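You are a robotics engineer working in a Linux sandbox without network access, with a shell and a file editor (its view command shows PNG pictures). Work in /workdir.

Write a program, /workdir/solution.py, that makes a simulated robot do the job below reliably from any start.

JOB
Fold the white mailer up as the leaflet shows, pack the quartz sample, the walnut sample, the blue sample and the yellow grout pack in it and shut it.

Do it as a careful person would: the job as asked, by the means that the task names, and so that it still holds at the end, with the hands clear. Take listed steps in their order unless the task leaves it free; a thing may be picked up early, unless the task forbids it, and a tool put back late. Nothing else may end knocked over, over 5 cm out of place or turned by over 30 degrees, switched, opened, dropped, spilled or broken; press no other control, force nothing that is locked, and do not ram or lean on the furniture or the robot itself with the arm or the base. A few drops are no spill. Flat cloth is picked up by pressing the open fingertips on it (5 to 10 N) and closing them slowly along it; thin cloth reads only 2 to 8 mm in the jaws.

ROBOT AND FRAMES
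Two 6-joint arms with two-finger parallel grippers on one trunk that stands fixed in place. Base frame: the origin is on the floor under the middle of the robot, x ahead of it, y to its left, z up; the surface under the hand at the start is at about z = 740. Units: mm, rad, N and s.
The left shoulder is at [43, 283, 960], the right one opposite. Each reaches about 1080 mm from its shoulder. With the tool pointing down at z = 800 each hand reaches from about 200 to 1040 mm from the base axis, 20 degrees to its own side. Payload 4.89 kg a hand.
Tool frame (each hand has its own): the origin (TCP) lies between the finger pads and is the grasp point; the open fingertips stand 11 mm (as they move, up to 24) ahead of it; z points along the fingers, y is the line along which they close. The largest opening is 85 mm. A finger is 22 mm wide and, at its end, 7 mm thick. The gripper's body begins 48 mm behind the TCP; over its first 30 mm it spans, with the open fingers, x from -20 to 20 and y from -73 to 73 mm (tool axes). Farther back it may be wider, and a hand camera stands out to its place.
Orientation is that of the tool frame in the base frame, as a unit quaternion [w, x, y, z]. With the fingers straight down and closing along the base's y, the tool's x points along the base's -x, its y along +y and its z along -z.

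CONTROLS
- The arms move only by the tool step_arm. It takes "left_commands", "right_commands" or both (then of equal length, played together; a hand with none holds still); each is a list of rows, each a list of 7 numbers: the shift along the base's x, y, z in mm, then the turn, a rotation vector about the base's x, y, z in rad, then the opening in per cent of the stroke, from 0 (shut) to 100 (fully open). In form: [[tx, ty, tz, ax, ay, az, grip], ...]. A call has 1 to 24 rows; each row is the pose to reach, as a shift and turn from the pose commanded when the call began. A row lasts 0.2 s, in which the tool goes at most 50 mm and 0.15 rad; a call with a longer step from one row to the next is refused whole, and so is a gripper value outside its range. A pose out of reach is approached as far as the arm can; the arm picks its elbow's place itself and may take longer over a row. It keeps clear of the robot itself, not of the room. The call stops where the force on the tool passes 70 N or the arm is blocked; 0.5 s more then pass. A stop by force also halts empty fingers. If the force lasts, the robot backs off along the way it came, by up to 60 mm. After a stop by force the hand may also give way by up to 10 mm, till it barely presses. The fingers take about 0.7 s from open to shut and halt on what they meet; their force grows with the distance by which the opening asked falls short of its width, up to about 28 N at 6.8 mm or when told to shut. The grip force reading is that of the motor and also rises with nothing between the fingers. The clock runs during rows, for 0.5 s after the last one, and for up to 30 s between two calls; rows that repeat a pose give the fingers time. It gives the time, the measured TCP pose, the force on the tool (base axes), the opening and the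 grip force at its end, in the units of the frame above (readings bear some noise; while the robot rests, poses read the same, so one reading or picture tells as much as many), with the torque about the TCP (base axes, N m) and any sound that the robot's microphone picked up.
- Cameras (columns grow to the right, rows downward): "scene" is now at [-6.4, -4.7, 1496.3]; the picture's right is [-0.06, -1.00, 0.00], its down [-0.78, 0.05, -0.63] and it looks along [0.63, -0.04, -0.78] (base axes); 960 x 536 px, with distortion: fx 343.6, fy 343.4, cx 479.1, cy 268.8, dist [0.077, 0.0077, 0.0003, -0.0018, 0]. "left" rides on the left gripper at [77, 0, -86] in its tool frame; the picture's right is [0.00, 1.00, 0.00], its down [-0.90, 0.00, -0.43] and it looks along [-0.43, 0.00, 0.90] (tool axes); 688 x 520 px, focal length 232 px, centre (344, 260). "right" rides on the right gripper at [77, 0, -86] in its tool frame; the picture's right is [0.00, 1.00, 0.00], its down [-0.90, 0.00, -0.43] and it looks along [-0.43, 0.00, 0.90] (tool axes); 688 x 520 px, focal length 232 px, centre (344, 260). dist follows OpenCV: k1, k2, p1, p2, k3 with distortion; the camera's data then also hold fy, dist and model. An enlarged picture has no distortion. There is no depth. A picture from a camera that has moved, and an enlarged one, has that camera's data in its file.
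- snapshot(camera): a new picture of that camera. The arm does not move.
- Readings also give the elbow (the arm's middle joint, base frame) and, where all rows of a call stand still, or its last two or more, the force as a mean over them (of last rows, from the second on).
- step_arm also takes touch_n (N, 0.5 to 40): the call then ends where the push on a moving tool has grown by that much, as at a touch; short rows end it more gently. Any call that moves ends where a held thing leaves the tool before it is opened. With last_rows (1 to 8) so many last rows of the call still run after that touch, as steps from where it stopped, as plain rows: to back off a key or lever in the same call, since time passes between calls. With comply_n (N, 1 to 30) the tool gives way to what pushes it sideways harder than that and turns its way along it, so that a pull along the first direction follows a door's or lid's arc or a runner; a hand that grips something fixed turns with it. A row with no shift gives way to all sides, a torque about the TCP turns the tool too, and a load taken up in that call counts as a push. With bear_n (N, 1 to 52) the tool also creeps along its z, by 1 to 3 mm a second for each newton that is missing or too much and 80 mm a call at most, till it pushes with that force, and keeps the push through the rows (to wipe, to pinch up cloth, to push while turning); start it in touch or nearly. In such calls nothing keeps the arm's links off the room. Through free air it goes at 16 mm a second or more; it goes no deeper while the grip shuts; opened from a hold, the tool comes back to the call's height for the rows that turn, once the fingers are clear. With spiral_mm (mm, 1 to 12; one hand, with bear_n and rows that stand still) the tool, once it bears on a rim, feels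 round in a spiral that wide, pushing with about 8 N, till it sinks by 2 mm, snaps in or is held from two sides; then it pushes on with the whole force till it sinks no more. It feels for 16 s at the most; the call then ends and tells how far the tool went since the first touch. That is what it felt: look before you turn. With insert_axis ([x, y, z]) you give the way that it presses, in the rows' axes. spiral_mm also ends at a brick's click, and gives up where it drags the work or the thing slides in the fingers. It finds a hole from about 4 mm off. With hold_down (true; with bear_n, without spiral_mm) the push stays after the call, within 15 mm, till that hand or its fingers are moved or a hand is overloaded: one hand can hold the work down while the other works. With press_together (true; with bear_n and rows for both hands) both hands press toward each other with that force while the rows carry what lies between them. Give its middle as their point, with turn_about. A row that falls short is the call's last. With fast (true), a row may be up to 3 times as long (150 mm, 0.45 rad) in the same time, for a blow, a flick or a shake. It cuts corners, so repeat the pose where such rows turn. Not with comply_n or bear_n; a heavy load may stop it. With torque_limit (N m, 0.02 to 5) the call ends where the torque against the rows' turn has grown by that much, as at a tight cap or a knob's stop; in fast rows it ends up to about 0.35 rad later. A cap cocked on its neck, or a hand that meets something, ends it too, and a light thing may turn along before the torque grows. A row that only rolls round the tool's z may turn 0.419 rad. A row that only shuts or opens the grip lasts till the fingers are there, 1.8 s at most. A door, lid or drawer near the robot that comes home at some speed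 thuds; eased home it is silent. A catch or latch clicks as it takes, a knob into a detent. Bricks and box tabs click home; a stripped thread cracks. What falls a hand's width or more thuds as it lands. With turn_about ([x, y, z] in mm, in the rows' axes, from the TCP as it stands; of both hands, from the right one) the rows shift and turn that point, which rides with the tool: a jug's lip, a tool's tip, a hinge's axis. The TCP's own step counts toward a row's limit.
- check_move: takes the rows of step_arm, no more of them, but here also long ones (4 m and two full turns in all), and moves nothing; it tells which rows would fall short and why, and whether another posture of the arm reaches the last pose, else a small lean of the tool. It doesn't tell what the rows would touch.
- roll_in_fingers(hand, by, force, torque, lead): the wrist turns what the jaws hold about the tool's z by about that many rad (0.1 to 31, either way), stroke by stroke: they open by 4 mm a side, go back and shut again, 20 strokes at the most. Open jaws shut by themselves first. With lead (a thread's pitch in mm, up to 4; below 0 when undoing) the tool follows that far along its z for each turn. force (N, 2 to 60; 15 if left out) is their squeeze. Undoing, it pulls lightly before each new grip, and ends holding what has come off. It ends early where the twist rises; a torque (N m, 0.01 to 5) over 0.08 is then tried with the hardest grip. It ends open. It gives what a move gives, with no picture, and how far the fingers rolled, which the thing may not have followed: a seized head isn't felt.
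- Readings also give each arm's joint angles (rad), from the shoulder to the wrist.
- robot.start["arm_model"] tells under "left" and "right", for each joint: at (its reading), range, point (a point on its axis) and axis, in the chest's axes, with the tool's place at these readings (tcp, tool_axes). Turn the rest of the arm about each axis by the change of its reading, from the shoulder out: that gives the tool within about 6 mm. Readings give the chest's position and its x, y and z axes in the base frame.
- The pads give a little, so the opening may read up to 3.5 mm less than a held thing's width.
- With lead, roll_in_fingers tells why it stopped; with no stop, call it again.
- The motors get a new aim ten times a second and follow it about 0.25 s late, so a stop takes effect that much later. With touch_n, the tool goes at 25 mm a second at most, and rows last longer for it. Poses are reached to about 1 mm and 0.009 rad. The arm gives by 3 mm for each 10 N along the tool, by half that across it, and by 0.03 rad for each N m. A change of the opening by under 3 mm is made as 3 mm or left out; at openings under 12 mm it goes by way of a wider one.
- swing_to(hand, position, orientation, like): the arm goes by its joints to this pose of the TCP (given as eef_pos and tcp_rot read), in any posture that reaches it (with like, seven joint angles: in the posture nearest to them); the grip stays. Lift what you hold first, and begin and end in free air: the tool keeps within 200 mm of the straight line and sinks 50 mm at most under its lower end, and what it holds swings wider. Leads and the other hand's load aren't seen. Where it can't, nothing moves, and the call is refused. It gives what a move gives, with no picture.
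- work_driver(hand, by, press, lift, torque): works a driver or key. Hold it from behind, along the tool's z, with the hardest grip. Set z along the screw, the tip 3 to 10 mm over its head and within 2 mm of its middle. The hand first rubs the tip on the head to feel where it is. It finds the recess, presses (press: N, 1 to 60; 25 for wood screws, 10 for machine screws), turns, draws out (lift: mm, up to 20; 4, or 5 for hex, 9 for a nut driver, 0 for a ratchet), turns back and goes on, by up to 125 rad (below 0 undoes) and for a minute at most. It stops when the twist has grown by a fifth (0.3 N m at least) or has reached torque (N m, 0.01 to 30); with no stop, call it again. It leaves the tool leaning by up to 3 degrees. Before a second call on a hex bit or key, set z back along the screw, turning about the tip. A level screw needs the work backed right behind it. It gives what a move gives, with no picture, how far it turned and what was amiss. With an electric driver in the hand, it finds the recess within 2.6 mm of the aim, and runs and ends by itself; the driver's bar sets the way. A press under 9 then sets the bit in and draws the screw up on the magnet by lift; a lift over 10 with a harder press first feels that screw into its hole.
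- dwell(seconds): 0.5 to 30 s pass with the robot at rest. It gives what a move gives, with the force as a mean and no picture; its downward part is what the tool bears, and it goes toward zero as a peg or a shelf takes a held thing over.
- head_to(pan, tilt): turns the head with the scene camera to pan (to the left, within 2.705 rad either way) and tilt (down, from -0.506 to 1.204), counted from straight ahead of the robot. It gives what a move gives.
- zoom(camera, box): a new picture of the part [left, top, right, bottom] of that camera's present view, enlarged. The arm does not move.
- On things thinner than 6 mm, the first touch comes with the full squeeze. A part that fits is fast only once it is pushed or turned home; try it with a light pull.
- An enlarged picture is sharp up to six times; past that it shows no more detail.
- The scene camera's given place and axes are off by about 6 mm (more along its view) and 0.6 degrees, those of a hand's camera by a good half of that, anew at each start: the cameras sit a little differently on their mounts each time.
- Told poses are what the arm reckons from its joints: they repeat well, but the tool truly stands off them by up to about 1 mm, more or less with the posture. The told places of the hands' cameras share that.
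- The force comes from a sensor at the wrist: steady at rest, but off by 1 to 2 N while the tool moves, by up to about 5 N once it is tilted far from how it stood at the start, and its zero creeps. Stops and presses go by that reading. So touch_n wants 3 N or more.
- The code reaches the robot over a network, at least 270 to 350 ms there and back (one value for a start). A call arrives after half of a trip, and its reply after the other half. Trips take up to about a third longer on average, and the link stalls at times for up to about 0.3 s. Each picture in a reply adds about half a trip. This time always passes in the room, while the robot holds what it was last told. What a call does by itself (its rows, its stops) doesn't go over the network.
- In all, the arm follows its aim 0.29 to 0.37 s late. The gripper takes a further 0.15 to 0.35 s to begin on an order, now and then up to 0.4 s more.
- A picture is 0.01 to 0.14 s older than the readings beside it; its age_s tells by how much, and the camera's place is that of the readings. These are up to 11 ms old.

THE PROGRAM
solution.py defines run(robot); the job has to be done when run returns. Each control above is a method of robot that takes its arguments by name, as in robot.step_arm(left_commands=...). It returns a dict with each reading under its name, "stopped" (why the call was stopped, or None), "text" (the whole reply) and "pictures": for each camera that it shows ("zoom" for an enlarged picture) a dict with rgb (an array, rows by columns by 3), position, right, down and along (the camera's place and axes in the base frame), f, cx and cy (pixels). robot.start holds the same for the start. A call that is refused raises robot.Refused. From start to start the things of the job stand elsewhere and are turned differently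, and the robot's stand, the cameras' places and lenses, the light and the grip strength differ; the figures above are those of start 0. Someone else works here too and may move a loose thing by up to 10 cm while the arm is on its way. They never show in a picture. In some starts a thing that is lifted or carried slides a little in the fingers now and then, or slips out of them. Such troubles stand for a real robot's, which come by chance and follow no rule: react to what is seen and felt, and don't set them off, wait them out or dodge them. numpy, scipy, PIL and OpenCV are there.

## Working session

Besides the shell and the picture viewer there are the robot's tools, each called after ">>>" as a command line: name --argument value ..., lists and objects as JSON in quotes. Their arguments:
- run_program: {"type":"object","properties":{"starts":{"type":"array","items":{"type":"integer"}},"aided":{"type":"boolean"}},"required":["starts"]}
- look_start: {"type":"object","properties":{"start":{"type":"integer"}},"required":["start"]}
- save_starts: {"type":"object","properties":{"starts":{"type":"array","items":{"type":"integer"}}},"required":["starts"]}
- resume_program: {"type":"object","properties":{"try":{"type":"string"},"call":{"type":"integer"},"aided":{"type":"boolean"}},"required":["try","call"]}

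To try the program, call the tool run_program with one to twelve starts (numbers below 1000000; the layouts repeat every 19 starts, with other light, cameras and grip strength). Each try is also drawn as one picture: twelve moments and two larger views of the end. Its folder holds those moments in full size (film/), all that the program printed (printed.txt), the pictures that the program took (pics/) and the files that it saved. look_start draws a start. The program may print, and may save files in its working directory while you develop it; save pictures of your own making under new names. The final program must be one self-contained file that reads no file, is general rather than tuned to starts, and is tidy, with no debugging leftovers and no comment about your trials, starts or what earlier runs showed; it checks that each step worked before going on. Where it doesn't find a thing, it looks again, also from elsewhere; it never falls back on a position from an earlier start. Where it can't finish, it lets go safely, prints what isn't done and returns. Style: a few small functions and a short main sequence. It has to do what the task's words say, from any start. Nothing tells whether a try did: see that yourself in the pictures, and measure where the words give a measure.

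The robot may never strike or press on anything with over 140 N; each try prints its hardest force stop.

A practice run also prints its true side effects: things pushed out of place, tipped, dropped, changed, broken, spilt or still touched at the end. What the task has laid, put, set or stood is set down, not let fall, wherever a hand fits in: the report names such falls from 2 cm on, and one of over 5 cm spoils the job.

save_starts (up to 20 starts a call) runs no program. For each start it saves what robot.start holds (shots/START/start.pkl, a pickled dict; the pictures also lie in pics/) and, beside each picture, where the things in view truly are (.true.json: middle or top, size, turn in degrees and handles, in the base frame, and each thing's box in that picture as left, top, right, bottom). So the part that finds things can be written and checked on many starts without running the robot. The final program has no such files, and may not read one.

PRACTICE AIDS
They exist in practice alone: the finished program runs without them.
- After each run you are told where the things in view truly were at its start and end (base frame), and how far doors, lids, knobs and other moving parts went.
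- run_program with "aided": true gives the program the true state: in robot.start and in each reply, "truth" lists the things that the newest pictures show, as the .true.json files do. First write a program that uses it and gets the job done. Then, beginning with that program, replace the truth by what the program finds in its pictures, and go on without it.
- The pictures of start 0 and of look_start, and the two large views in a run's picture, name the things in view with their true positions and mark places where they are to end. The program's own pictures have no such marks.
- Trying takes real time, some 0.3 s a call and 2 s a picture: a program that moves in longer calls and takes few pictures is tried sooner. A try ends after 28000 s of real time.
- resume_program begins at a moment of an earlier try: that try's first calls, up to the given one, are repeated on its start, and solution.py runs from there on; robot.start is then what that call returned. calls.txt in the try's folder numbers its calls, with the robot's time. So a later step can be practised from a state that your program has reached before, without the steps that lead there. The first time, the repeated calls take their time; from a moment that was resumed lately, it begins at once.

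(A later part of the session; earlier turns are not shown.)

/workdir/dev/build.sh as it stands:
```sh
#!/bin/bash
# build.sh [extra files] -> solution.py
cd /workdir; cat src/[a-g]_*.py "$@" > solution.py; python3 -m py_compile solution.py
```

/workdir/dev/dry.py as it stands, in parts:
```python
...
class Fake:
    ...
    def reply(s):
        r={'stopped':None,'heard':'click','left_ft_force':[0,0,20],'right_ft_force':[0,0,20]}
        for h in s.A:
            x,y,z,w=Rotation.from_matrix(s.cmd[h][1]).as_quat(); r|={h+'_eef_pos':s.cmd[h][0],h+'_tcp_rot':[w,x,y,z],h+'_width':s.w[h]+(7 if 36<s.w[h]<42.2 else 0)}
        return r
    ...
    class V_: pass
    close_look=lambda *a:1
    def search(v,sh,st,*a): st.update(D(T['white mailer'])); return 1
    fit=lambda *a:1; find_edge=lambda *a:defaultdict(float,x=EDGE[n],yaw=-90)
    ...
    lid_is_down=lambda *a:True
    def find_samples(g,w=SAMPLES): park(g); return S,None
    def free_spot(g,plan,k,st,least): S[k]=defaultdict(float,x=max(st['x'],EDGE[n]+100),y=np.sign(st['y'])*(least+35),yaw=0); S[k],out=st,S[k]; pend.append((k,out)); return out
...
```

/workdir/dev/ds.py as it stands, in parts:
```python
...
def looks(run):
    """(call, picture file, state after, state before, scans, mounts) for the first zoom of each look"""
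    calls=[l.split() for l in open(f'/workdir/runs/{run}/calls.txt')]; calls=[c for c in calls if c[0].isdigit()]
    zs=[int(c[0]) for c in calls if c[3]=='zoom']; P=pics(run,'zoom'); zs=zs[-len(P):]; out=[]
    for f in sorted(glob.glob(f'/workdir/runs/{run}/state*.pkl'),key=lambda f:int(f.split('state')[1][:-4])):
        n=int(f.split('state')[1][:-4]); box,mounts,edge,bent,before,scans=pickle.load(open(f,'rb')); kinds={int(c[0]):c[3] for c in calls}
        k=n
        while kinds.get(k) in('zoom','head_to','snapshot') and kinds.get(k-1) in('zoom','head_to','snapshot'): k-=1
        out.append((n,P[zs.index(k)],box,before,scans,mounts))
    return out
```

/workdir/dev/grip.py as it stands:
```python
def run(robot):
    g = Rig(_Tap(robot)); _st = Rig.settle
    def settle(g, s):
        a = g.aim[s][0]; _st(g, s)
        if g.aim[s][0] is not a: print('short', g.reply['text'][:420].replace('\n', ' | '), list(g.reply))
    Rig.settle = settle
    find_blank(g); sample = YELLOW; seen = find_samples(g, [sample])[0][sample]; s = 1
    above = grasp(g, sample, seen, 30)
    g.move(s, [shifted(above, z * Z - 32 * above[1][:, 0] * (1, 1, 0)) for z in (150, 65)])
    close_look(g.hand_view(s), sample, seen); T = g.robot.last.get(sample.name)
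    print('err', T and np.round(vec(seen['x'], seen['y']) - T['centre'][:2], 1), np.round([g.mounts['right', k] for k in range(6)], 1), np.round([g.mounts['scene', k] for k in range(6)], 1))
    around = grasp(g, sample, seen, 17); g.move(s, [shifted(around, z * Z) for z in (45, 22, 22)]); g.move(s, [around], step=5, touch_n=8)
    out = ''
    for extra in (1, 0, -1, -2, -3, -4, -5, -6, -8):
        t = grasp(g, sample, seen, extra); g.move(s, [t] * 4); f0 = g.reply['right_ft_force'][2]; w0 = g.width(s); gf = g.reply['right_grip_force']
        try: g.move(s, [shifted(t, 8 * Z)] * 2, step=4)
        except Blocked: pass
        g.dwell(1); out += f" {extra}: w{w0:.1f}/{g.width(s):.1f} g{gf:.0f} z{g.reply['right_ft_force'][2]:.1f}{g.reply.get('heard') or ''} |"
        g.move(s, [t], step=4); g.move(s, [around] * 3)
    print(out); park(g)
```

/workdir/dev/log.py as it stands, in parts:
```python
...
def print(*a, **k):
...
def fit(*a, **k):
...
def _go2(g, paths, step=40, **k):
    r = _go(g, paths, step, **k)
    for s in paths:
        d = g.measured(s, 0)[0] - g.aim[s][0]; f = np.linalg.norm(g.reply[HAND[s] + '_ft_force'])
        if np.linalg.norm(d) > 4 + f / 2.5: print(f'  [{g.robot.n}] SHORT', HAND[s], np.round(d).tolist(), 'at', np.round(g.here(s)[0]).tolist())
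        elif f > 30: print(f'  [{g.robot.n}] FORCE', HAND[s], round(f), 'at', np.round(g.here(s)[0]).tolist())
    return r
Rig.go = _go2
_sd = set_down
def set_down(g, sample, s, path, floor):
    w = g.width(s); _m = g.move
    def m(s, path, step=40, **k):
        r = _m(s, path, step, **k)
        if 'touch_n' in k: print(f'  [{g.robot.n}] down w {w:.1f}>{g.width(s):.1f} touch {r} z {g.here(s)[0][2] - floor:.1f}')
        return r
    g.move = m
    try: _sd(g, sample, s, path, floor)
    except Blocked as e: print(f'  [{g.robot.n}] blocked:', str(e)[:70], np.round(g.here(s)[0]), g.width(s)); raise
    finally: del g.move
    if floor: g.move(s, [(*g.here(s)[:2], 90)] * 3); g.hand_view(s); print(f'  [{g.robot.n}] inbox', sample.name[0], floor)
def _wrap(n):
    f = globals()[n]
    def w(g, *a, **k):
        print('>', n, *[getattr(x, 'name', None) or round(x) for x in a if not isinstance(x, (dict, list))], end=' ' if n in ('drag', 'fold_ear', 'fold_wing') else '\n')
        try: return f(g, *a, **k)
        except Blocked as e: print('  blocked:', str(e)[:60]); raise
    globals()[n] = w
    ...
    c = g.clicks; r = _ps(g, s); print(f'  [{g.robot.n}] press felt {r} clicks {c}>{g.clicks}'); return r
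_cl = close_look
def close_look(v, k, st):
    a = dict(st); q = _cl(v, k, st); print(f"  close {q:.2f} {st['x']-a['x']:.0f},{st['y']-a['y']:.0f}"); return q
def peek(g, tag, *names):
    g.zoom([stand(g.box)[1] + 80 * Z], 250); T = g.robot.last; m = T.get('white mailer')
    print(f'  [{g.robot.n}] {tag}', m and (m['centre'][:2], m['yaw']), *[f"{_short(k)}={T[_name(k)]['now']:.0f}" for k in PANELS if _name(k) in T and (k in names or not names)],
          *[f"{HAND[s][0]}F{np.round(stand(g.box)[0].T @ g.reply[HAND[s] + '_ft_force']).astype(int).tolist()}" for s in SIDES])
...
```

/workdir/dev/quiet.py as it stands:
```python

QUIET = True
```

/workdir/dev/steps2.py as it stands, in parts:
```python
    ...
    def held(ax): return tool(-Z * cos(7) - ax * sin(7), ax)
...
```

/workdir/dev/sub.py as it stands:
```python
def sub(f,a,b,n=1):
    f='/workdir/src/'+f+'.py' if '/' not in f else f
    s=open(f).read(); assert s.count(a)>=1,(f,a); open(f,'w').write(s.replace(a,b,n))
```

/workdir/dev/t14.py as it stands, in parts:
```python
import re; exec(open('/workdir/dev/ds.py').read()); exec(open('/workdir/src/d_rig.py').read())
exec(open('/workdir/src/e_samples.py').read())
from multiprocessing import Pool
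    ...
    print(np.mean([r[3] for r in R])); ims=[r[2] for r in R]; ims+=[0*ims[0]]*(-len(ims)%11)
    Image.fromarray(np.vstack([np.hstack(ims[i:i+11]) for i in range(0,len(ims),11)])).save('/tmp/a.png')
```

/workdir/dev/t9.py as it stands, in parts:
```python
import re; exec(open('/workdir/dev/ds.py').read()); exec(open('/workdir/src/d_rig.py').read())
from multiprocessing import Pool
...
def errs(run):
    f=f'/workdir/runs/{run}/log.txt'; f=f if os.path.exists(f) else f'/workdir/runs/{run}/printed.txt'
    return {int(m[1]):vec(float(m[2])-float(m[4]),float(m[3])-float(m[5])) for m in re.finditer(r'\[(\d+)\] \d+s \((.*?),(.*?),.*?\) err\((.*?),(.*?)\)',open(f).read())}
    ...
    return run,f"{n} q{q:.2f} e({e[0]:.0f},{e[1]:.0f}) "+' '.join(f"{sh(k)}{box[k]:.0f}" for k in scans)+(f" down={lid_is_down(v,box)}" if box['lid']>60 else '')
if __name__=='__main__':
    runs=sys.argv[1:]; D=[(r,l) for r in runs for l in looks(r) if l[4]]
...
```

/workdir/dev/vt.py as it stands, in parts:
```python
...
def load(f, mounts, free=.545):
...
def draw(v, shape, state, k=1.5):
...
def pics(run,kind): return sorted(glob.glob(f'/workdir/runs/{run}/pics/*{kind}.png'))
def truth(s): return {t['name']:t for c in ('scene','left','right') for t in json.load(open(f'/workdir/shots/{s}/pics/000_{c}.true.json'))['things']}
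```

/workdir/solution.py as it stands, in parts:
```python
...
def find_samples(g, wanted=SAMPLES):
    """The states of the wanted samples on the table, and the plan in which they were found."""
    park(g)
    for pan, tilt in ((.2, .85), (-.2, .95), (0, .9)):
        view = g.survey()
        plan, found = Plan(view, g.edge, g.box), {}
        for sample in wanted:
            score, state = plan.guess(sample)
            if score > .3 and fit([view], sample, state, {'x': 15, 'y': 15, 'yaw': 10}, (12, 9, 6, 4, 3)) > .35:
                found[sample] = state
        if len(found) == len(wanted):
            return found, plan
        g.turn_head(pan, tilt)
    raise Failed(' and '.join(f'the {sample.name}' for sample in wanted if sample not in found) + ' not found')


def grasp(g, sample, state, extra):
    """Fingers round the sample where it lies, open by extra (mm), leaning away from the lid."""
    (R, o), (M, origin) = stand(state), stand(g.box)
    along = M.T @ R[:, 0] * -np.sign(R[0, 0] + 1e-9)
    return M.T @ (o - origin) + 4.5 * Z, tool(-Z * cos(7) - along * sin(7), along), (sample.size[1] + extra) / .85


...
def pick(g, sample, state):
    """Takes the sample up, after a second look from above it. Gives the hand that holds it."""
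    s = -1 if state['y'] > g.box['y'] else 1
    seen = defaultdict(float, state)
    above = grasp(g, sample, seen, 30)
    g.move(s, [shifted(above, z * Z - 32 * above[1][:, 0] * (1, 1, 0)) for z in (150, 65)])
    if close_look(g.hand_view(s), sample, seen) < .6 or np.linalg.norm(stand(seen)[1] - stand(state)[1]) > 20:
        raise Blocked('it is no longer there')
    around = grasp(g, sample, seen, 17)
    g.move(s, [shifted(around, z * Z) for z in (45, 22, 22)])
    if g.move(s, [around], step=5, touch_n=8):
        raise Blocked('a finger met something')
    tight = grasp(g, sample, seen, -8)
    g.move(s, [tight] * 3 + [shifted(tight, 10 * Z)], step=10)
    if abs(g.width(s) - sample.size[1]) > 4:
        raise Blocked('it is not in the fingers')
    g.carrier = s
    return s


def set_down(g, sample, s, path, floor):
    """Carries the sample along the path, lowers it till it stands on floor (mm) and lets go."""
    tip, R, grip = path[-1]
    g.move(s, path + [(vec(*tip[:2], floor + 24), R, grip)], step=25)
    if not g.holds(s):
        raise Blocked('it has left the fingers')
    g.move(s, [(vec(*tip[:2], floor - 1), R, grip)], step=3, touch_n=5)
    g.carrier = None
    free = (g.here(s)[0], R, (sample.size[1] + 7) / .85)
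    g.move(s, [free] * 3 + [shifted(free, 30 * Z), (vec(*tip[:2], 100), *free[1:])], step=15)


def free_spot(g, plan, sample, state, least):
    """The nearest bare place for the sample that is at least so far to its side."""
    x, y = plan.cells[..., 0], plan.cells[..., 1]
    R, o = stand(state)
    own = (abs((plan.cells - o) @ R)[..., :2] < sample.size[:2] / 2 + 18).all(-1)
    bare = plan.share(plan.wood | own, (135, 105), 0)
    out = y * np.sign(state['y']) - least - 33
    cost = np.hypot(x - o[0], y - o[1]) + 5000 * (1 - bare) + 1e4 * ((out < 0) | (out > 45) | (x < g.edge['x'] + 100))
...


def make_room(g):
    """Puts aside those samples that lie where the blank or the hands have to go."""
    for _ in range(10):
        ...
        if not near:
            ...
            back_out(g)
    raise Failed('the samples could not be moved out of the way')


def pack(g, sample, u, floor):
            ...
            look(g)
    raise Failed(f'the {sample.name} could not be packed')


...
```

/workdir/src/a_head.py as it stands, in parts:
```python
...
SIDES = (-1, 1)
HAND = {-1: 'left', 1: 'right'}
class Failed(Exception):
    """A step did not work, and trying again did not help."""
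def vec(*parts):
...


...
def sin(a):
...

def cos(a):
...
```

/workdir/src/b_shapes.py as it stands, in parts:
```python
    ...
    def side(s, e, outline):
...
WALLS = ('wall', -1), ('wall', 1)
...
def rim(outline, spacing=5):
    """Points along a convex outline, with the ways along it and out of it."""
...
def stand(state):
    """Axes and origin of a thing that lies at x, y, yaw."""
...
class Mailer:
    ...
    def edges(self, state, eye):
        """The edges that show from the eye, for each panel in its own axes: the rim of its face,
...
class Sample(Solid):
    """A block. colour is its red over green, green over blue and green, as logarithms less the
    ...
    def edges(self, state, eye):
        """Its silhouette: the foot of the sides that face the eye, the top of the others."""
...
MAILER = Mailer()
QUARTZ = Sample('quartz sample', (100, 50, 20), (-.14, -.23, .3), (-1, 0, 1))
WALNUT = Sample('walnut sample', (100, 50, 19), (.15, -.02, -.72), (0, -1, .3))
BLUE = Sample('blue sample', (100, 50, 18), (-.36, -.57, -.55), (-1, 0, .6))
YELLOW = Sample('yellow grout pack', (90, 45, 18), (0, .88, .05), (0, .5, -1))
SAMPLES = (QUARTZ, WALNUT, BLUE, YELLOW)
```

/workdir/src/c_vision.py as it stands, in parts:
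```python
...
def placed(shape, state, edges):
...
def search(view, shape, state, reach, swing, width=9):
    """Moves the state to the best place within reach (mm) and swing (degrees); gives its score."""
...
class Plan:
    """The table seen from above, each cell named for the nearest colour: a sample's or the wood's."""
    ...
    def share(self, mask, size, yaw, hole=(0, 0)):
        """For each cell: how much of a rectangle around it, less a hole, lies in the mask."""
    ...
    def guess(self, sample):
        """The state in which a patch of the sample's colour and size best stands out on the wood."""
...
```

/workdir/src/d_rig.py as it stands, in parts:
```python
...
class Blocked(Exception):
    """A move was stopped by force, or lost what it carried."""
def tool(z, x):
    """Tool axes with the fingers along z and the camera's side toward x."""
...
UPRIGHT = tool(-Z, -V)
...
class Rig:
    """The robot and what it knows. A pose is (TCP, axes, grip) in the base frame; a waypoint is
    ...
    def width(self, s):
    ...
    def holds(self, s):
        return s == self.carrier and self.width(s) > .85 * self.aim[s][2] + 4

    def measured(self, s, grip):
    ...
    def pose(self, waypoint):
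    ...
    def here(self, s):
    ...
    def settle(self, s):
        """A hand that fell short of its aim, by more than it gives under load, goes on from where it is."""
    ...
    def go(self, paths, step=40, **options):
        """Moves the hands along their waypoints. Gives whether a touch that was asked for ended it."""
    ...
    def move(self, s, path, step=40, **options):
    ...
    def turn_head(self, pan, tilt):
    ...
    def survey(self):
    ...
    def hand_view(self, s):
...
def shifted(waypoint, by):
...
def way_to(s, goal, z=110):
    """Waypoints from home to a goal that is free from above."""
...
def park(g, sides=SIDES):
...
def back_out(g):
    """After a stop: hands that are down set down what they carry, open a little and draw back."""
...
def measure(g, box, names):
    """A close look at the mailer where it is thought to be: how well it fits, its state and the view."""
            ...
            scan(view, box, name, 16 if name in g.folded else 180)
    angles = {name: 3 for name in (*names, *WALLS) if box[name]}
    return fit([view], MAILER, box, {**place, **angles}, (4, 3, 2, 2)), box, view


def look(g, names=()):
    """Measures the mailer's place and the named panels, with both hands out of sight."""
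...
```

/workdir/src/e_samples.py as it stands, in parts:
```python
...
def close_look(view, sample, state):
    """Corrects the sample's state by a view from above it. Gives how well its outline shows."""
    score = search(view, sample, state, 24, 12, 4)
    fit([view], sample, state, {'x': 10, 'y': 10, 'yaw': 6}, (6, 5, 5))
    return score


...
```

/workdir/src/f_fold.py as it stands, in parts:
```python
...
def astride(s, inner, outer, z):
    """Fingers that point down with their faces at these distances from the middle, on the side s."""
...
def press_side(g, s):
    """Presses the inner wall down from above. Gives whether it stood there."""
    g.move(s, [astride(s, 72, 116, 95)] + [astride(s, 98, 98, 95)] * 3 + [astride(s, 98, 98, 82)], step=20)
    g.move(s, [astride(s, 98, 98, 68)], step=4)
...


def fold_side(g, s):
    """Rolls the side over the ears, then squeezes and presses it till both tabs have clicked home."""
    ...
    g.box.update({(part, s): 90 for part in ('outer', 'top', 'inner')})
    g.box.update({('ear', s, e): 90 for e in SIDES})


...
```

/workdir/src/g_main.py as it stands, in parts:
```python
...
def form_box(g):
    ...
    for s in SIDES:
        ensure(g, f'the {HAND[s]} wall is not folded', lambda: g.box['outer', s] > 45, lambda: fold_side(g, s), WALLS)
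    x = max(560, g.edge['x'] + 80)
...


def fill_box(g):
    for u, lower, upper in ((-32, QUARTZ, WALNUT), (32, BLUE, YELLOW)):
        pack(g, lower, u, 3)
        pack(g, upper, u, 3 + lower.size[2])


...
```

```bash
cd /workdir; cat > dev/t16.py <<'E'
import re; exec(open('/workdir/dev/ds.py').read()); exec(open('/workdir/src/d_rig.py').read()); exec(open('/workdir/src/e_samples.py').read())
def hand_pics(run):
    ev=re.findall(r'> pick (\w)|inbox (\w) (\d+)',open(f'/workdir/runs/{run}/log.txt').read()); P=sorted(pics(run,'left')+pics(run,'right'),key=lambda f:f.split('/')[-1])[6:]
    return [(('pick',a) if a else ('box',b,float(c)),p) for (a,b,c),p in zip(ev,P)]
def states(run): return [(int(f.split('state')[1][:-4]),pickle.load(open(f,'rb'))) for f in sorted(glob.glob(f'/workdir/runs/{run}/state*.pkl'),key=lambda f:int(f.split('state')[1][:-4]))]
K={k.name[0]:k for k in SAMPLES}
if __name__=='__main__':
  ims=[];out=defaultdict(list)
  for run in sys.argv[1:]:
    S=states(run)
    if not S: continue
    m=S[0][1][1]; T=truth(int(run.split('start')[1])%19); seen=set()
    for ev,f in hand_pics(run):
        k=K[ev[1]]
        if ev[0]!='pick' or k in seen: continue
        seen.add(k); v=load(f,m,.75); t=T[k.name]; s0=defaultdict(float,x=t['centre'][0],y=t['centre'][1],yaw=t['yaw']); st=defaultdict(float,s0)
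        q=close_look(v,k,st); R=stand(s0)[0]; R=R*-np.sign(R[0,0]); d=R.T@vec(st['x']-s0['x'],st['y']-s0['y'],0); txt=f"{run[9:]}{f.split('_')[-1][0]} {q:.2f} {d[0]:.0f},{d[1]:.0f}"; out[ev[1]].append(txt)
        if ev[1]=='y': im=draw(v,k,st,1)[70:320,250:440].copy(); cv2.putText(im,txt,(2,14),0,.42,(0,0,255),1); ims.append(im)
  for c in out: print(c,' | '.join(out[c]))
  ims+=[0*ims[0]]*(-len(ims)%6); Image.fromarray(np.vstack([np.hstack(ims[i:i+6]) for i in range(0,len(ims),6)])).save('/tmp/a.png')
E
python3 dev/t16.py $(ls runs | grep ^040)
```

```text
q 20l 0.17 -20,-14 | 21l 0.94 2,-1 | 22l 0.98 0,-1 | 23l 0.95 -0,-0 | 25l 0.95 1,-1 | 26l 0.92 2,-0 | 28l 0.92 2,-1 | 32l 0.96 1,-1 | 35l 0.91 3,-2 | 37l 0.97 1,0
b 20r 1.00 -1,-1 | 21r 0.99 -0,0 | 22r 0.99 0,1 | 23r 0.99 1,-1 | 25r 1.00 -1,-0 | 26r 1.00 2,-0 | 28r 0.98 1,-1 | 32r 0.98 2,0 | 34r 1.00 2,1 | 35r 0.99 -0,0 | 37r 0.99 1,-1
w 20l 0.94 0,0 | 21l 0.91 4,-2 | 22l 0.93 1,-1 | 23l 0.89 5,1 | 25l 0.94 -0,0 | 26l 0.79 -1,-0 | 28l 0.92 1,-1 | 32l 0.92 4,-4 | 34l 0.85 5,-2 | 35l 0.95 1,-2 | 37l 0.91 1,-1
y 20r 0.98 -0,-2 | 21r 0.89 0,1 | 22r 0.98 -1,-0 | 23r 0.97 5,-0 | 25r 0.92 3,1 | 26r 0.98 -0,-1 | 28r 0.96 2,-1 | 32r 0.97 4,2 | 34r 0.97 3,1 | 35r 0.96 -0,1 | 37r 0.98 -0,0
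```

View /tmp/a.png

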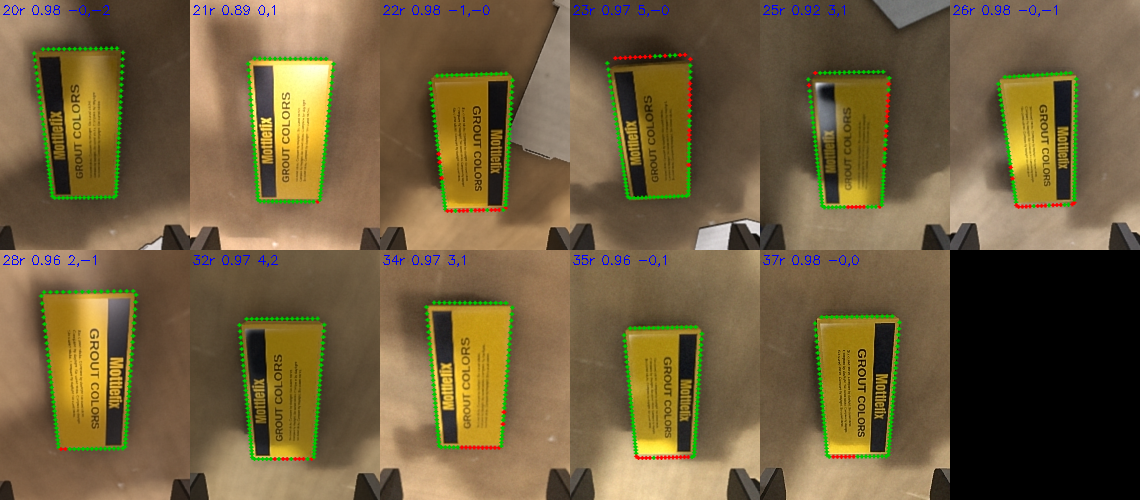

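```bash
cd /workdir; python3 - <<'E'
exec(open('/workdir/dev/sub.py').read())
sub('e_samples',"""    score = search(view, sample, state, 24, 12, 4)
    fit([view], sample, state, {'x': 10, 'y': 10, 'yaw': 6}, (6, 5, 5))
""","""    z, score = state['z'], search(view, sample, state, 24, 12, 4)
    fit([view], sample, state, {'x': 10, 'y': 10, 'z': 5, 'yaw': 6}, (8, 6, 5))
    state['z'] = z
""")
E
python3 dev/t16.py $(ls runs | grep ^040); python3 - <<'E'
import sys; sys.argv=['x']; exec(open('/workdir/dev/t16.py').read().split("if __name__")[0])
fs=[f for r in ('040_start26','040_start21') for ev,f in hand_pics(r) if ev[0]=='box']
ims=[np.array(Image.open(f).convert('RGB'))[40:440,120:570] for f in fs]
Image.fromarray(np.vstack([np.hstack(ims[:4]),np.hstack(ims[4:])])).save('/tmp/a.png')
E
```

```text
q 20l 0.17 -21,-15 | 21l 0.94 2,-1 | 22l 0.98 -0,-1 | 23l 0.95 -1,-0 | 25l 0.95 1,-1 | 26l 0.92 1,-0 | 28l 0.92 2,-1 | 32l 0.96 1,-1 | 35l 0.91 3,-2 | 37l 0.97 1,0
b 20r 1.00 -1,-1 | 21r 0.99 -0,0 | 22r 0.99 1,1 | 23r 0.99 0,-0 | 25r 1.00 -1,-0 | 26r 1.00 -2,-0 | 28r 0.98 1,-1 | 32r 0.98 2,1 | 34r 1.00 2,1 | 35r 0.99 -1,0 | 37r 0.99 1,-1
w 20l 0.94 -0,-0 | 21l 0.91 1,-2 | 22l 0.93 0,-1 | 23l 0.89 -0,1 | 25l 0.94 -1,-0 | 26l 0.79 -1,-0 | 28l 0.92 1,-1 | 32l 0.92 6,-4 | 34l 0.85 1,-1 | 35l 0.95 1,-2 | 37l 0.91 1,-1
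y 20r 0.98 0,-2 | 21r 0.89 0,1 | 22r 0.98 -2,1 | 23r 0.97 3,0 | 25r 0.92 2,2 | 26r 0.98 -1,1 | 28r 0.96 2,-2 | 32r 0.97 4,2 | 34r 0.97 3,2 | 35r 0.96 0,1 | 37r 0.98 -1,2
```

View /tmp/a.png

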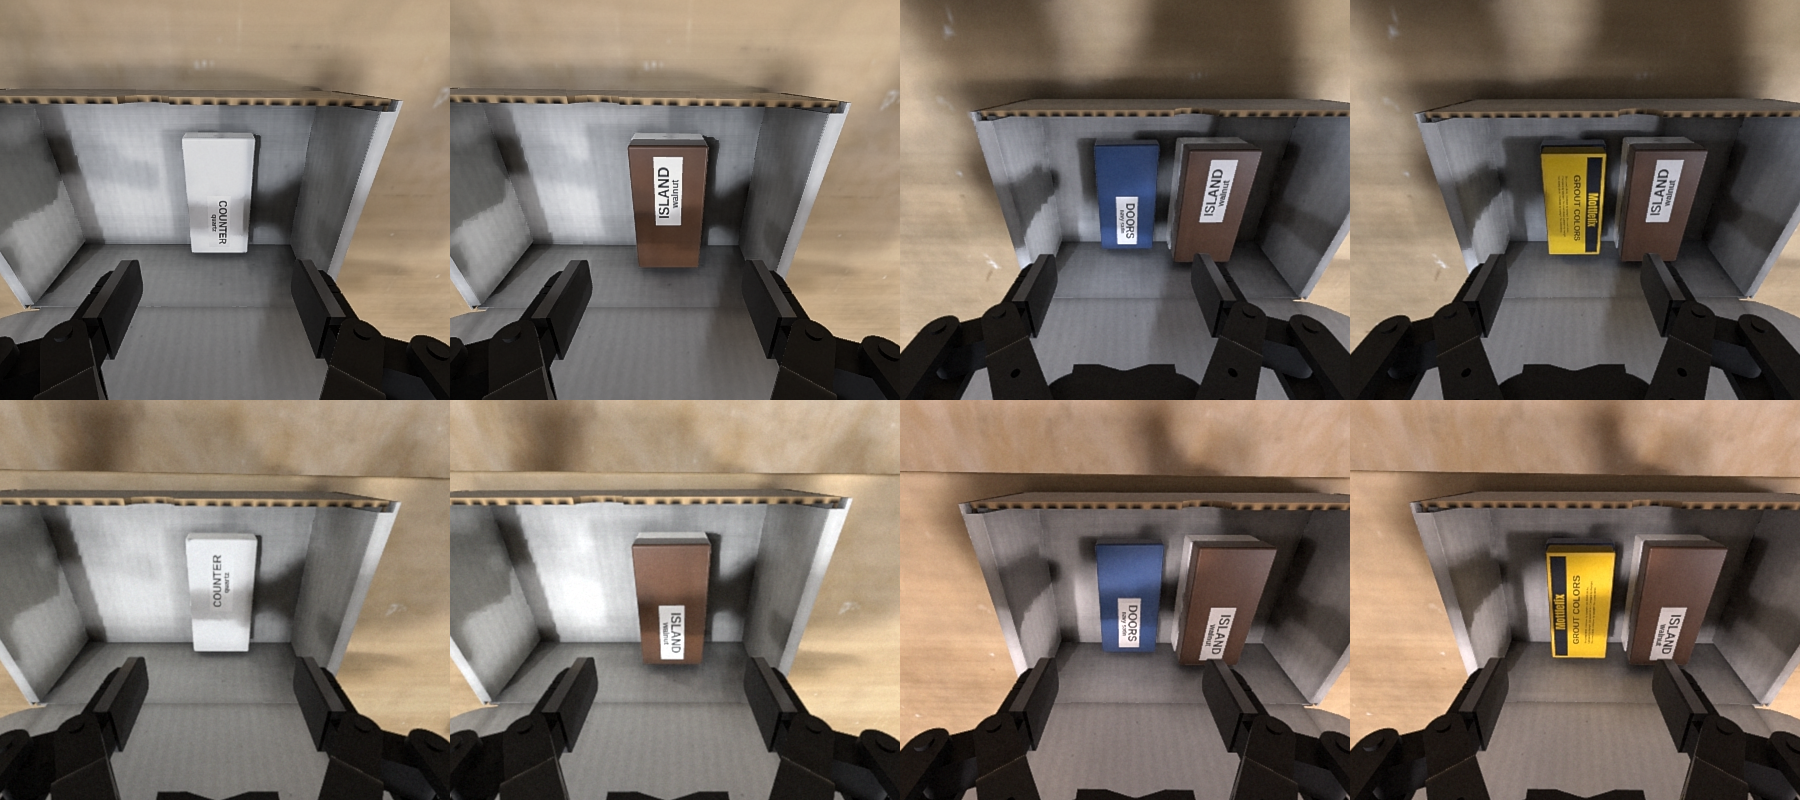

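```bash
cd /workdir; for s in 20 21 22 23 25 26 28 32 35 37; do echo "$s: $(grep -c '> drag' runs/040_start$s/log.txt)d $(grep -c stand_walls runs/040_start$s/log.txt)s $(grep -c fold_ear runs/040_start$s/log.txt)e $(grep -o 'press felt.*' runs/040_start$s/log.txt | cut -c12- | tr '\n' ' ') $(grep -o 'Rfe=[0-9]*' runs/040_start$s/log.txt | tail -1) $(tail -2 runs/040_start$s/log.txt | head -1 | cut -d')' -f3-)"; done; sed -n '/fold_front/,/slide_box/p' runs/040_start22/log.txt | cut -c1-150
```

```text
20: 4d 0s 4e True clicks 0>2 True clicks 2>2  Rfe=94  q[-34, 2, 13] w[-35, 2, 32] b[32, 6, 12] y[32, 10, 30] [0.68, 0.83]
21: 3d 1s 4e False clicks 2>2 True clicks 2>2  Rfe=88  q[-34, 5, 13] w[-35, 5, 32] b[33, 8, 12] y[33, 4, 30] [0.69, 0.71]
22: 4d 1s 4e False clicks 2>2 True clicks 2>2  Rfe=92  q[-36, 3, 13] w[-37, 3, 32] b[32, 2, 12] y[32, 3, 30] [0.71, 0.83]
23: 3d 1s 4e True clicks 2>2 False clicks 2>2  Rfe=89  q[-34, 4, 13] w[-35, 4, 32] b[33, 5, 12] y[32, 5, 30] [0.69, 0.8]
25: 3d 1s 4e True clicks 2>2 True clicks 2>2  Rfe=91  q[-35, 3, 13] w[-36, 2, 32] b[33, 3, 12] y[31, 8, 30] [0.66, 0.65]
26: 4d 1s 4e True clicks 2>2 True clicks 2>2  Rfe=91  q[-34, 5, 13] w[-36, 4, 32] b[32, 6, 12] y[31, 2, 30] Ltop=90/82 [0.71, 0.71]
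28: 3d 1s 4e True clicks 2>2 True clicks 2>2  Rfe=89  q[-34, 6, 13] w[-34, 5, 32] b[34, 4, 12] y[32, 4, 30] [0.59, 0.75]
32: 2d 1s 4e True clicks 2>2 True clicks 2>2  Rfe=86  q[-35, 4, 13] w[-36, 3, 32] b[32, 6, 12] y[32, 6, 30] [0.73, 0.77]
35: 3d 1s 4e True clicks 2>2 True clicks 2>2  Rfe=91  q[-34, 4, 13] w[-35, 2, 32] b[31, 3, 12] y[31, 3, 30] [0.66, 0.68]
37: 3d 1s 4e True clicks 2>2 False clicks 2>2  Rfe=90  q[-32, 5, 13] w[-34, 7, 32] b[34, 7, 12] y[33, 4, 30] [0.71, 0.77]
> fold_front
[70] 188s (555.0,-0.4,-88.1) err(2,1) F=87 Lfe=-20 Rfe=-21/-20 [0.64, 0.82]
> drag 452 [76] 207s (454.0,-0.2,-89.7) err(3,-0) [0.79, 0.78]
> make_room
> raise_lid
[97] 282s (455.0,-0.3,-89.4) err(3,-0) B=71 Lbe=0 Rbe=0 [0.58, 0.76]
> fold_back
[108] 328s (453.4,0.2,-89.8) err(3,0) B=87 Lbe=-11/-12 Rbe=-11/-12 [0.51, 0.71]
> fold_ear 1 1 [119] 367s (453.4,-0.0,-89.8) err(3,-0) F=85 B=82 Rbe=86 [0.7, 0.74]
> fold_ear 1 -1 [130] 407s (460.7,1.0,-86.0) err(3,1) F=80 B=82 Rfe=92 [0.53, 0.69]
> fold_ear -1 1 [141] 445s (460.7,1.1,-85.9) err(3,0) F=80 B=83 Lbe=87 [0.6, 0.71]
> fold_ear -1 -1 [152] 485s (460.6,1.1,-85.9) err(3,0) F=83 B=82 Lfe=85 [0.58, 0.71]
> stand_walls
[165] 532s (461.2,1.3,-86.1) err(3,0) F=87 B=87 [0.56, 0.73]
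> fold_side -1
> drag 452 [171] 549s (453.4,0.1,-89.6) err(3,0) [0.59, 0.72]
  [184] heard click, click
  [189] press felt False clicks 2>2
[192] 617s (454.2,0.7,-89.6) err(3,1) F=87 B=89 [0.62, 0.69]
> fold_side 1
  [202] STOP in row 5 (right hand): the held thing left the tool; the commanded pose is now the measured one
  [206] heard click, click
  [211] press felt True clicks 2>2
[214] 687s (457.8,0.4,-89.7) err(7,-1) F=86 B=90 [0.62, 0.7]
> slide_box 560
```

```bash
cd /workdir; cat > src/e_samples.py <<'E'
# ---------------------------------------------------------------- samples

PACKING = tool((0, sin(7), -cos(7)), -V)


def find_samples(g, wanted):
    """The states of those wanted samples that lie on the table, and the plan in which they were found."""
    park(g)
    for pan, tilt in ((.2, .85), (-.2, .95), (0, .9)):
        view = g.survey()
        plan, found = Plan(view, g.edge, g.box), {}
        for sample in wanted:
            score, state = plan.guess(sample)
            if score > .3 and fit([view], sample, state, {'x': 15, 'y': 15, 'yaw': 10}, (12, 9, 6, 4, 3)) > .35:
                found[sample] = state
        if len(found) == len(wanted):
            break
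        g.turn_head(pan, tilt)
    return found, plan


def grasp(g, sample, state, extra):
    """Fingers round the sample where it lies, open by extra (mm), leaning away from the lid."""
    (R, o), (M, origin) = stand(state), stand(g.box)
    along = M.T @ R[:, 0] * -np.sign(R[0, 0] + 1e-9)
    return M.T @ (o - origin) + 4.5 * Z, tool(-Z * cos(7) - along * sin(7), along), (sample.size[1] + extra) / .85


def close_look(g, s, sample, state):
    """The sample's state as the hand's camera sees it from above."""
    above, seen = grasp(g, sample, state, 30), defaultdict(float, state)
    g.move(s, [shifted(above, z * Z - 32 * above[1][:, 0] * (1, 1, 0)) for z in (150, 65)])
    view = g.hand_view(s)
    score = search(view, sample, seen, 24, 12, 4)
    fit([view], sample, seen, {'x': 10, 'y': 10, 'z': 5, 'yaw': 6}, (8, 6, 5))
    seen['z'] = 0
    if score < .6 or np.linalg.norm(stand(seen)[1] - stand(state)[1]) > 20:
        raise Blocked('it is no longer there')
    return seen


def pick(g, s, sample, state):
    """Takes the sample up; a carton is squeezed a little more each time, just till it is held."""
    state = close_look(g, s, sample, state)
    around = grasp(g, sample, state, 17)
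    g.move(s, [shifted(around, z * Z) for z in (45, 22, 22)])
    if g.move(s, [around], step=5, touch_n=8):
        raise Blocked('a finger met something')
    for squeeze in (2, 3, 4, 5, 6, 7) if sample is YELLOW else (11,):
        g.move(s, [grasp(g, sample, state, 4)] * 2 + [grasp(g, sample, state, -squeeze)] * 4)
        if g.reply[HAND[s] + '_grip_force'] > 6:
            break
    g.carrier = s
    g.move(s, [shifted(g.here(s), 28 * Z)], step=10)
    if not g.holds(s) or abs(g.width(s) + 1.5 - sample.size[1]) > 4.5:
        raise Blocked('it is not in the fingers')


def set_down(g, sample, s, places, R, clear):
    """Carries the sample by the places, lowers it from the height clear till it stands, and lets go."""
    (u, v, _), grip = places[-1], g.aim[s][2]
    g.move(s, [(vec(*place), R, grip) for place in (*places, (u, v, clear))], step=25)
    if not g.holds(s):
        raise Blocked('it has left the fingers')
    g.move(s, [(vec(u, v, -1), R, grip)], step=3, touch_n=5)
    g.carrier = None
    free = (g.here(s)[0], R, (sample.size[1] + 7) / .85)
    g.move(s, [free] * 3 + [shifted(free, 30 * Z), (vec(u, v, 100), *free[1:])], step=15)


def side_of(g, state):
    return -1 if state['y'] > g.box['y'] else 1


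def free_spot(g, plan, sample, state, least):
    """The nearest bare place for the sample that is at least so far to its side."""
    x, y = plan.cells[..., 0], plan.cells[..., 1]
    R, o = stand(state)
    own = (abs((plan.cells - o) @ R)[..., :2] < sample.size[:2] / 2 + 18).all(-1)
    bare = plan.share(plan.wood | own, (135, 105), 0)
    out = y * np.sign(state['y']) - least - 33
    cost = np.hypot(x - o[0], y - o[1]) + 5000 * (1 - bare) + 1e4 * ((out < 0) | (out > 45) | (x < g.edge['x'] + 100))
    return defaultdict(float, x=x.flat[cost.argmin()], y=y.flat[cost.argmin()], yaw=0)


def make_room(g):
    """Puts aside those samples that lie where the blank or the hands have to go."""
    for _ in range(10):
        found, plan = find_samples(g, SAMPLES)
        if len(found) < len(SAMPLES):
            raise Failed(' and '.join(f'the {sample.name}' for sample in SAMPLES if sample not in found) + ' not found')
        least = {sample: max(345, np.sign(state['y']) * g.box['y'] + 285) for sample, state in found.items()}
        near = [sample for sample, state in found.items() if least[sample] > abs(
            placed(sample, state, sample.edges(state, 0 * U))[:, 0, 1]).min()]
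        if not near:
            return
        sample = max(near, key=lambda n: abs(found[n]['y']))
        s = side_of(g, found[sample])
        spot, R, _ = grasp(g, sample, free_spot(g, plan, sample, found[sample], least[sample]), 0)
        try:
            pick(g, s, sample, found[sample])
            set_down(g, sample, s, [spot + 28 * Z], R, 24)
        except Blocked:
            back_out(g)
    raise Failed('the samples could not be moved out of the way')


def lies_in_box(g, s, sample, floor):
    """Looks into the box for a sample that has slipped from the fingers."""
    g.move(s, way_to(s, (vec(s * 32, 6, 100), PACKING, 90)))
    view, (x, y, _) = g.hand_view(s), g.pose((s * 32 * U, UPRIGHT, 0))[0]
    shape = Sample(sample.name, sample.size, sample.colour, (0, 1, 0)) if sample is QUARTZ else sample
    return any(search(view, shape, defaultdict(float, x=x, y=y, z=z, yaw=g.box['yaw'] + 90), 42, 45, 6) > .5
               for z in {3, floor})


def pack(g, sample, u, floor):
    """Lays the sample in the box at u, on floor (mm). Gives whether it lies as it was laid."""
    s = None
    for _ in range(5):
        state = find_samples(g, [sample])[0].get(sample)
        if not state:
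            if s and lies_in_box(g, s, sample, floor):
                return False
            raise Failed(f'the {sample.name} not found')
        s = side_of(g, state)
        try:
            pick(g, s, sample, state)
            set_down(g, sample, s, [(s * 200, -8, 35), (s * 190, -8, 102), (u, 2, 100), (u, 6, 90)], PACKING, g.clear + floor)
            return look(g)
        except Blocked:
            back_out(g)
            look(g)
    raise Failed(f'the {sample.name} could not be packed')


E
cat > dev/t17.py <<'E'
import sys; A=sys.argv[1:]; exec(open('/workdir/dev/t16.py').read().split("if __name__")[0])
from multiprocessing import Pool
def one(run):
    S=states(run); m=S[0][1][1]; box=[s[0] for n,s in S if s[0].get(('outer',1)) and not s[0].get(('wing',-1))][-2]; box=defaultdict(float,box); M,o=stand(box); out=''
    for ev,f in hand_pics(run):
        if ev[0]!='box': continue
        v=load(f,m,.75); s=-1 if 'left' in f else 1; x,y,_=o+M@(s*32*U); out+=f' | {ev[1]}:'
        for c in {'q':'qw','w':'wq','b':'by','y':'y'}[ev[1]]:
            k=K[c]; shape=Sample(k.name,k.size,k.colour,(0,1,0)) if c=='q' else k; sgn=1
            if ev[1]=='w' and c=='q': x,y,_=o+M@(-s*50*U)
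            out+=f" {c}{max(search(v,shape,defaultdict(float,x=x,y=y,z=z,yaw=box['yaw']+90),42,45,6) for z in (3,22)):.2f}"
    return run[4:]+out
with Pool(2) as p: print('\n'.join(p.map(one,A)))
E
python3 dev/t17.py 040_start{20,21,22,23,25,26,28,32,35,37}
```

```text
start20 | q: q0.81 w0.61 | w: w0.67 q0.77 | b: b0.97 y0.65 | y: y0.98
start21 | q: q0.89 w0.62 | w: w0.68 q0.89 | b: b0.96 y0.68 | y: y0.96
start22 | q: q0.90 w0.69 | w: w0.71 q0.79 | b: b0.94 y0.72 | y: y0.89
start23 | q: q0.89 w0.75 | w: w0.78 q0.75 | b: b0.93 y0.73 | y: y0.94
start25 | q: q0.89 w0.58 | w: w0.73 q0.78 | b: b0.97 y0.72 | y: y0.99
start26 | q: q0.94 w0.66 | w: w0.62 q0.85 | b: b0.94 y0.75 | y: y0.97
start28 | q: q0.97 w0.59 | w: w0.66 q0.82 | b: b0.96 y0.71 | y: y0.97
start32 | q: q0.89 w0.62 | w: w0.75 q0.82 | b: b0.94 y0.71 | y: y0.95
start35 | q: q0.81 w0.69 | w: w0.70 q0.89 | b: b0.97 y0.71 | y: y0.97
start37 | q: q0.89 w0.72 | w: w0.70 q0.75 | b: b0.93 y0.70 | y: y0.94
```

```bash
cd /workdir; python3 - <<'E'
exec(open('/workdir/dev/sub.py').read())
s=open('/workdir/src/e_samples.py').read(); a=s.index('def lies_in_box')
s=s[:a]+'''def pack(g, sample, u, clear):
    """Lays the sample in the box at u. Gives False where it slipped from the fingers into the box."""
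    over_box = False
    for _ in range(5):
        state = find_samples(g, [sample])[0].get(sample)
        if not state and over_box:
            return False
        if not state:
            raise Failed(f'the {sample.name} not found')
        s = side_of(g, state)
        try:
            pick(g, s, sample, state)
            set_down(g, sample, s, [(s * 200, -8, 35), (s * 190, -8, 102), (u, 2, 100), (u, 6, 90)], PACKING, clear)
        except Blocked:
            over_box = np.linalg.norm(g.here(s)[0][:2]) < 125
            back_out(g)
            look(g)
        else:
            look(g)
            return True
    raise Failed(f'the {sample.name} could not be packed')


'''
open('/workdir/src/e_samples.py','w').write(s)
sub('g_main','''    for u, lower, upper in ((-32, QUARTZ, WALNUT), (32, BLUE, YELLOW)):
        pack(g, lower, u, 3)
        pack(g, upper, u, 3 + lower.size[2])
''','''    """Makes two stacks. Once something has slipped in, the hand feels its way down from the rim."""
    tidy = True
    for sample, u, clear in ((QUARTZ, -32, 27), (WALNUT, -32, 47), (BLUE, 32, 27), (YELLOW, 32, 45)):
        tidy &= pack(g, sample, u, clear if tidy else 88)
''')
sub('d_rig',"return s == self.carrier and self.width(s) > .85 * self.aim[s][2] + 4","return s == self.carrier and self.reply[HAND[s] + '_grip_force'] > 2.5")
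sub('f_fold',"astride(s, 98, 98,","astride(s, 101, 101,",9)
sub('f_fold',"    g.box.update({('ear', s, e): 90 for e in SIDES})\n","    g.box.update({name: 90 for name in (('ear', s, -1), ('ear', s, 1), *WALLS)})\n")
sub('g_main',"lambda: fold_side(g, s), WALLS)","lambda: fold_side(g, s))")
sub('d_rig',"    angles = {name: 3 for name in (*names, *WALLS) if box[name]}\n","    angles = {name: 3 for name in (*names, *(() if box['outer', -1] else WALLS)) if box[name]}\n")
E
cat > dev/t18.py <<'E'
exec(open('/workdir/dev/t9.py').read().split("if __name__")[0])
def two(a):
    run,(n,f,after,before,scans,m)=a; v=load(f,m); box=defaultdict(float,before); box.update(dict.fromkeys(WALLS,89.5))
    class G: zoom=lambda *a:v; folded=set()
    q,box,_=measure(G,box,[k for k in scans if k not in WALLS]); t=errs(run).get(n,np.nan); e=vec(box['x'],box['y'])-t
    return run,f"{after['x']-t[0]:.0f}>{e[0]:.0f}({q:.2f})"
if __name__=='__main__':
    runs=sys.argv[1:]; D=[(r,l) for r in runs for l in looks(r) if l[2].get(('outer',-1))]
    with Pool(2) as p: R=p.map(two,D)
    for r in runs: print(r[4:],' '.join(x for k,x in R if k==r))
E
python3 dev/t18.py 040_start{20,21,22,23,25,26,28,32,35,37}
```

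```text
start20 2>-2(0.40) 3>2(0.48) 2>2(0.46) 2>3(0.53) 2>3(0.57) 2>2(0.57) 2>3(0.62) 2>-1(0.59) 2>1(0.52) 1>-2(0.56) 1>-4(0.65)
start21 2>2(0.46) 2>2(0.47) 2>2(0.61) 3>3(0.45) 3>3(0.50) 3>4(0.51) 3>4(0.57) 3>3(0.55) 3>3(0.58) 3>2(0.62) 3>-0(0.62) 3>-0(0.63) 2>-3(0.62)
start22 3>5(0.47) 7>3(0.58) 5>5(0.49) 5>5(0.50) 5>5(0.55) 5>5(0.55) 5>5(0.63) 5>5(0.59) 5>5(0.61) 5>1(0.61) 4>-1(0.66)
start23 2>3(0.41) 2>3(0.40) 4>1(0.57) 3>3(0.45) 3>3(0.47) 3>3(0.53) 3>3(0.54) 3>3(0.62) 3>2(0.63) 3>3(0.64) 2>-1(0.68) 2>-2(0.66)
start25 3>4(0.37) 4>2(0.42) 3>0(0.44) 3>1(0.46) 3>4(0.43) 2>3(0.41) 3>4(0.41) 3>6(0.43) 3>1(0.61) 3>-0(0.58) 2>-0(0.55) 2>-2(0.52)
start26 3>-1(0.43) 3>5(0.41) 2>3(0.38) 2>5(0.44) 2>3(0.45) 2>3(0.45) 2>3(0.55) 3>3(0.62) 3>2(0.62) 2>-1(0.62) 2>-2(0.63)
start28 2>3(0.34) 1>2(0.53) 2>2(0.40) 1>1(0.43) 1>1(0.46) 1>1(0.47) 1>1(0.51) 1>-0(0.64) 2>0(0.57) 1>-1(0.61) 1>-3(0.57)
start32 1>3(0.40) 3>0(0.49) 2>2(0.49) 2>2(0.50) 2>2(0.53) 2>2(0.53) 2>2(0.55) 2>3(0.61) 2>0(0.58) 2>2(0.55) 2>-2(0.63) 1>1(0.53)
start35 2>4(0.44) 3>2(0.66) 4>5(0.51) 4>5(0.50) 4>4(0.54) 4>4(0.56) 4>4(0.60) 4>0(0.61) 4>4(0.57) 4>-0(0.63) 4>-1(0.61)
start37 3>-1(0.44) 4>1(0.42) 3>-0(0.49) 2>3(0.43) 2>3(0.47) 2>3(0.50) 2>3(0.55) 2>2(0.62) 2>2(0.51) 2>-1(0.60) 2>-2(0.65)
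```

```bash
cd /workdir; python3 - <<'E'
exec(open('/workdir/dev/sub.py').read())
sub('f_fold',"    g.box.update({name: 90 for name in (('ear', s, -1), ('ear', s, 1), *WALLS)})\n","    g.box.update({name: 90 for name in (('ear', s, -1), ('ear', s, 1))} | dict.fromkeys(WALLS, 88.5))\n")
sub('g_main',"lambda: fold_side(g, s))","lambda: fold_side(g, s), WALLS)")
sub('d_rig',"(*names, *(() if box['outer', -1] else WALLS))","(*names, *WALLS)")
L='/workdir/dev/log.py'
s=open(L).read(); a=s.index('_sd = set_down'); b=s.index('def _wrap')
s=s[:a]+'''_sd = set_down
def set_down(g, sample, s, places, R, clear):
    w = g.width(s); gf = g.reply[HAND[s] + '_grip_force']; _m = g.move; t0 = g.robot.t
    def m(s, path, step=40, **k):
        r = _m(s, path, step, **k)
        if 'touch_n' in k: print(f"  [{g.robot.n}] down ask {g.aim[s][2] * .85:.1f} w {w:.1f}>{g.width(s):.1f} g {gf:.0f}>{g.reply[HAND[s] + '_grip_force']:.0f} touch {r} z {g.here(s)[0][2] - clear + 24:.1f}")
        return r
    g.move = m
    try: _sd(g, sample, s, places, R, clear)
    except Blocked as e: print(f'  [{g.robot.n}] blocked:', sample.name[0], str(e)[:45], np.round(g.here(s)[0]), g.width(s), round(g.robot.t - t0, 1)); raise
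    finally: del g.move
'''+s[b:]
a=s.index('_cl = close_look'); b=s.index('def peek(')
s=s[:a]+'''_cl = close_look
def close_look(g, s, k, st):
    r = _cl(g, s, k, st); T = g.robot.last.get(k.name); print(f"  close {r['x']-st['x']:.0f},{r['y']-st['y']:.0f}", T and np.round(vec(r['x'], r['y']) - T['centre'][:2])); return r
'''+s[b:]
s=s.replace("""    for s in paths:
        d = g.measured(s, 0)[0] - g.aim[s][0]; f =""","""    for s in paths:
        d = g.measured(s, 0)[0] - g.aim[s][0]; f =""").replace("elif f > 30","elif f > 36")
s=s.replace("Rig.go = _go2\n","""Rig.go = _go2
_settle = Rig.settle
def _settle2(g, s):
    a = g.aim[s][0]; _settle(g, s)
    if g.aim[s][0] is not a: print(f'  [{g.robot.n}] SHORT', HAND[s], np.round(g.aim[s][0] - a).tolist(), 'at', np.round(g.here(s)[0]).tolist())
Rig.settle = _settle2
""")
open(L,'w').write(s)
D='/workdir/dev/dry.py'
sub(D,"close_look=lambda *a:1\n    def search(v,sh,st,*a): st.update(D(T['white mailer'])); return 1","def search(v,sh,st,*a): sh is MAILER and st.update(D(T['white mailer'])); return 1")
sub(D,"'heard':'click',","'heard':'click','left_grip_force':9,'right_grip_force':9,")
sub(D,"s.w[h]+(7 if 36<s.w[h]<42.2 else 0)","(50 if abs(s.w[h]-39)<.1 else s.w[h])")
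sub(D,"def find_samples(g,w=SAMPLES)","def find_samples(g,w)")
E
python3 dev/dry.py 1 15 16; dev/build.sh dev/log.py dev/quiet.py && echo built
```

```text
start 1 edge 390 time 857 calls 249
start 15 edge 490 time 821 calls 232
    ('short right', 'find_blank', 'run') (132, [877.0, 13.0, 924.0], [0.3, 1.4, 0.0, 0.0, 1.2, 1.6, -0.3])
start 16 edge 540 time 817 calls 230
built
```

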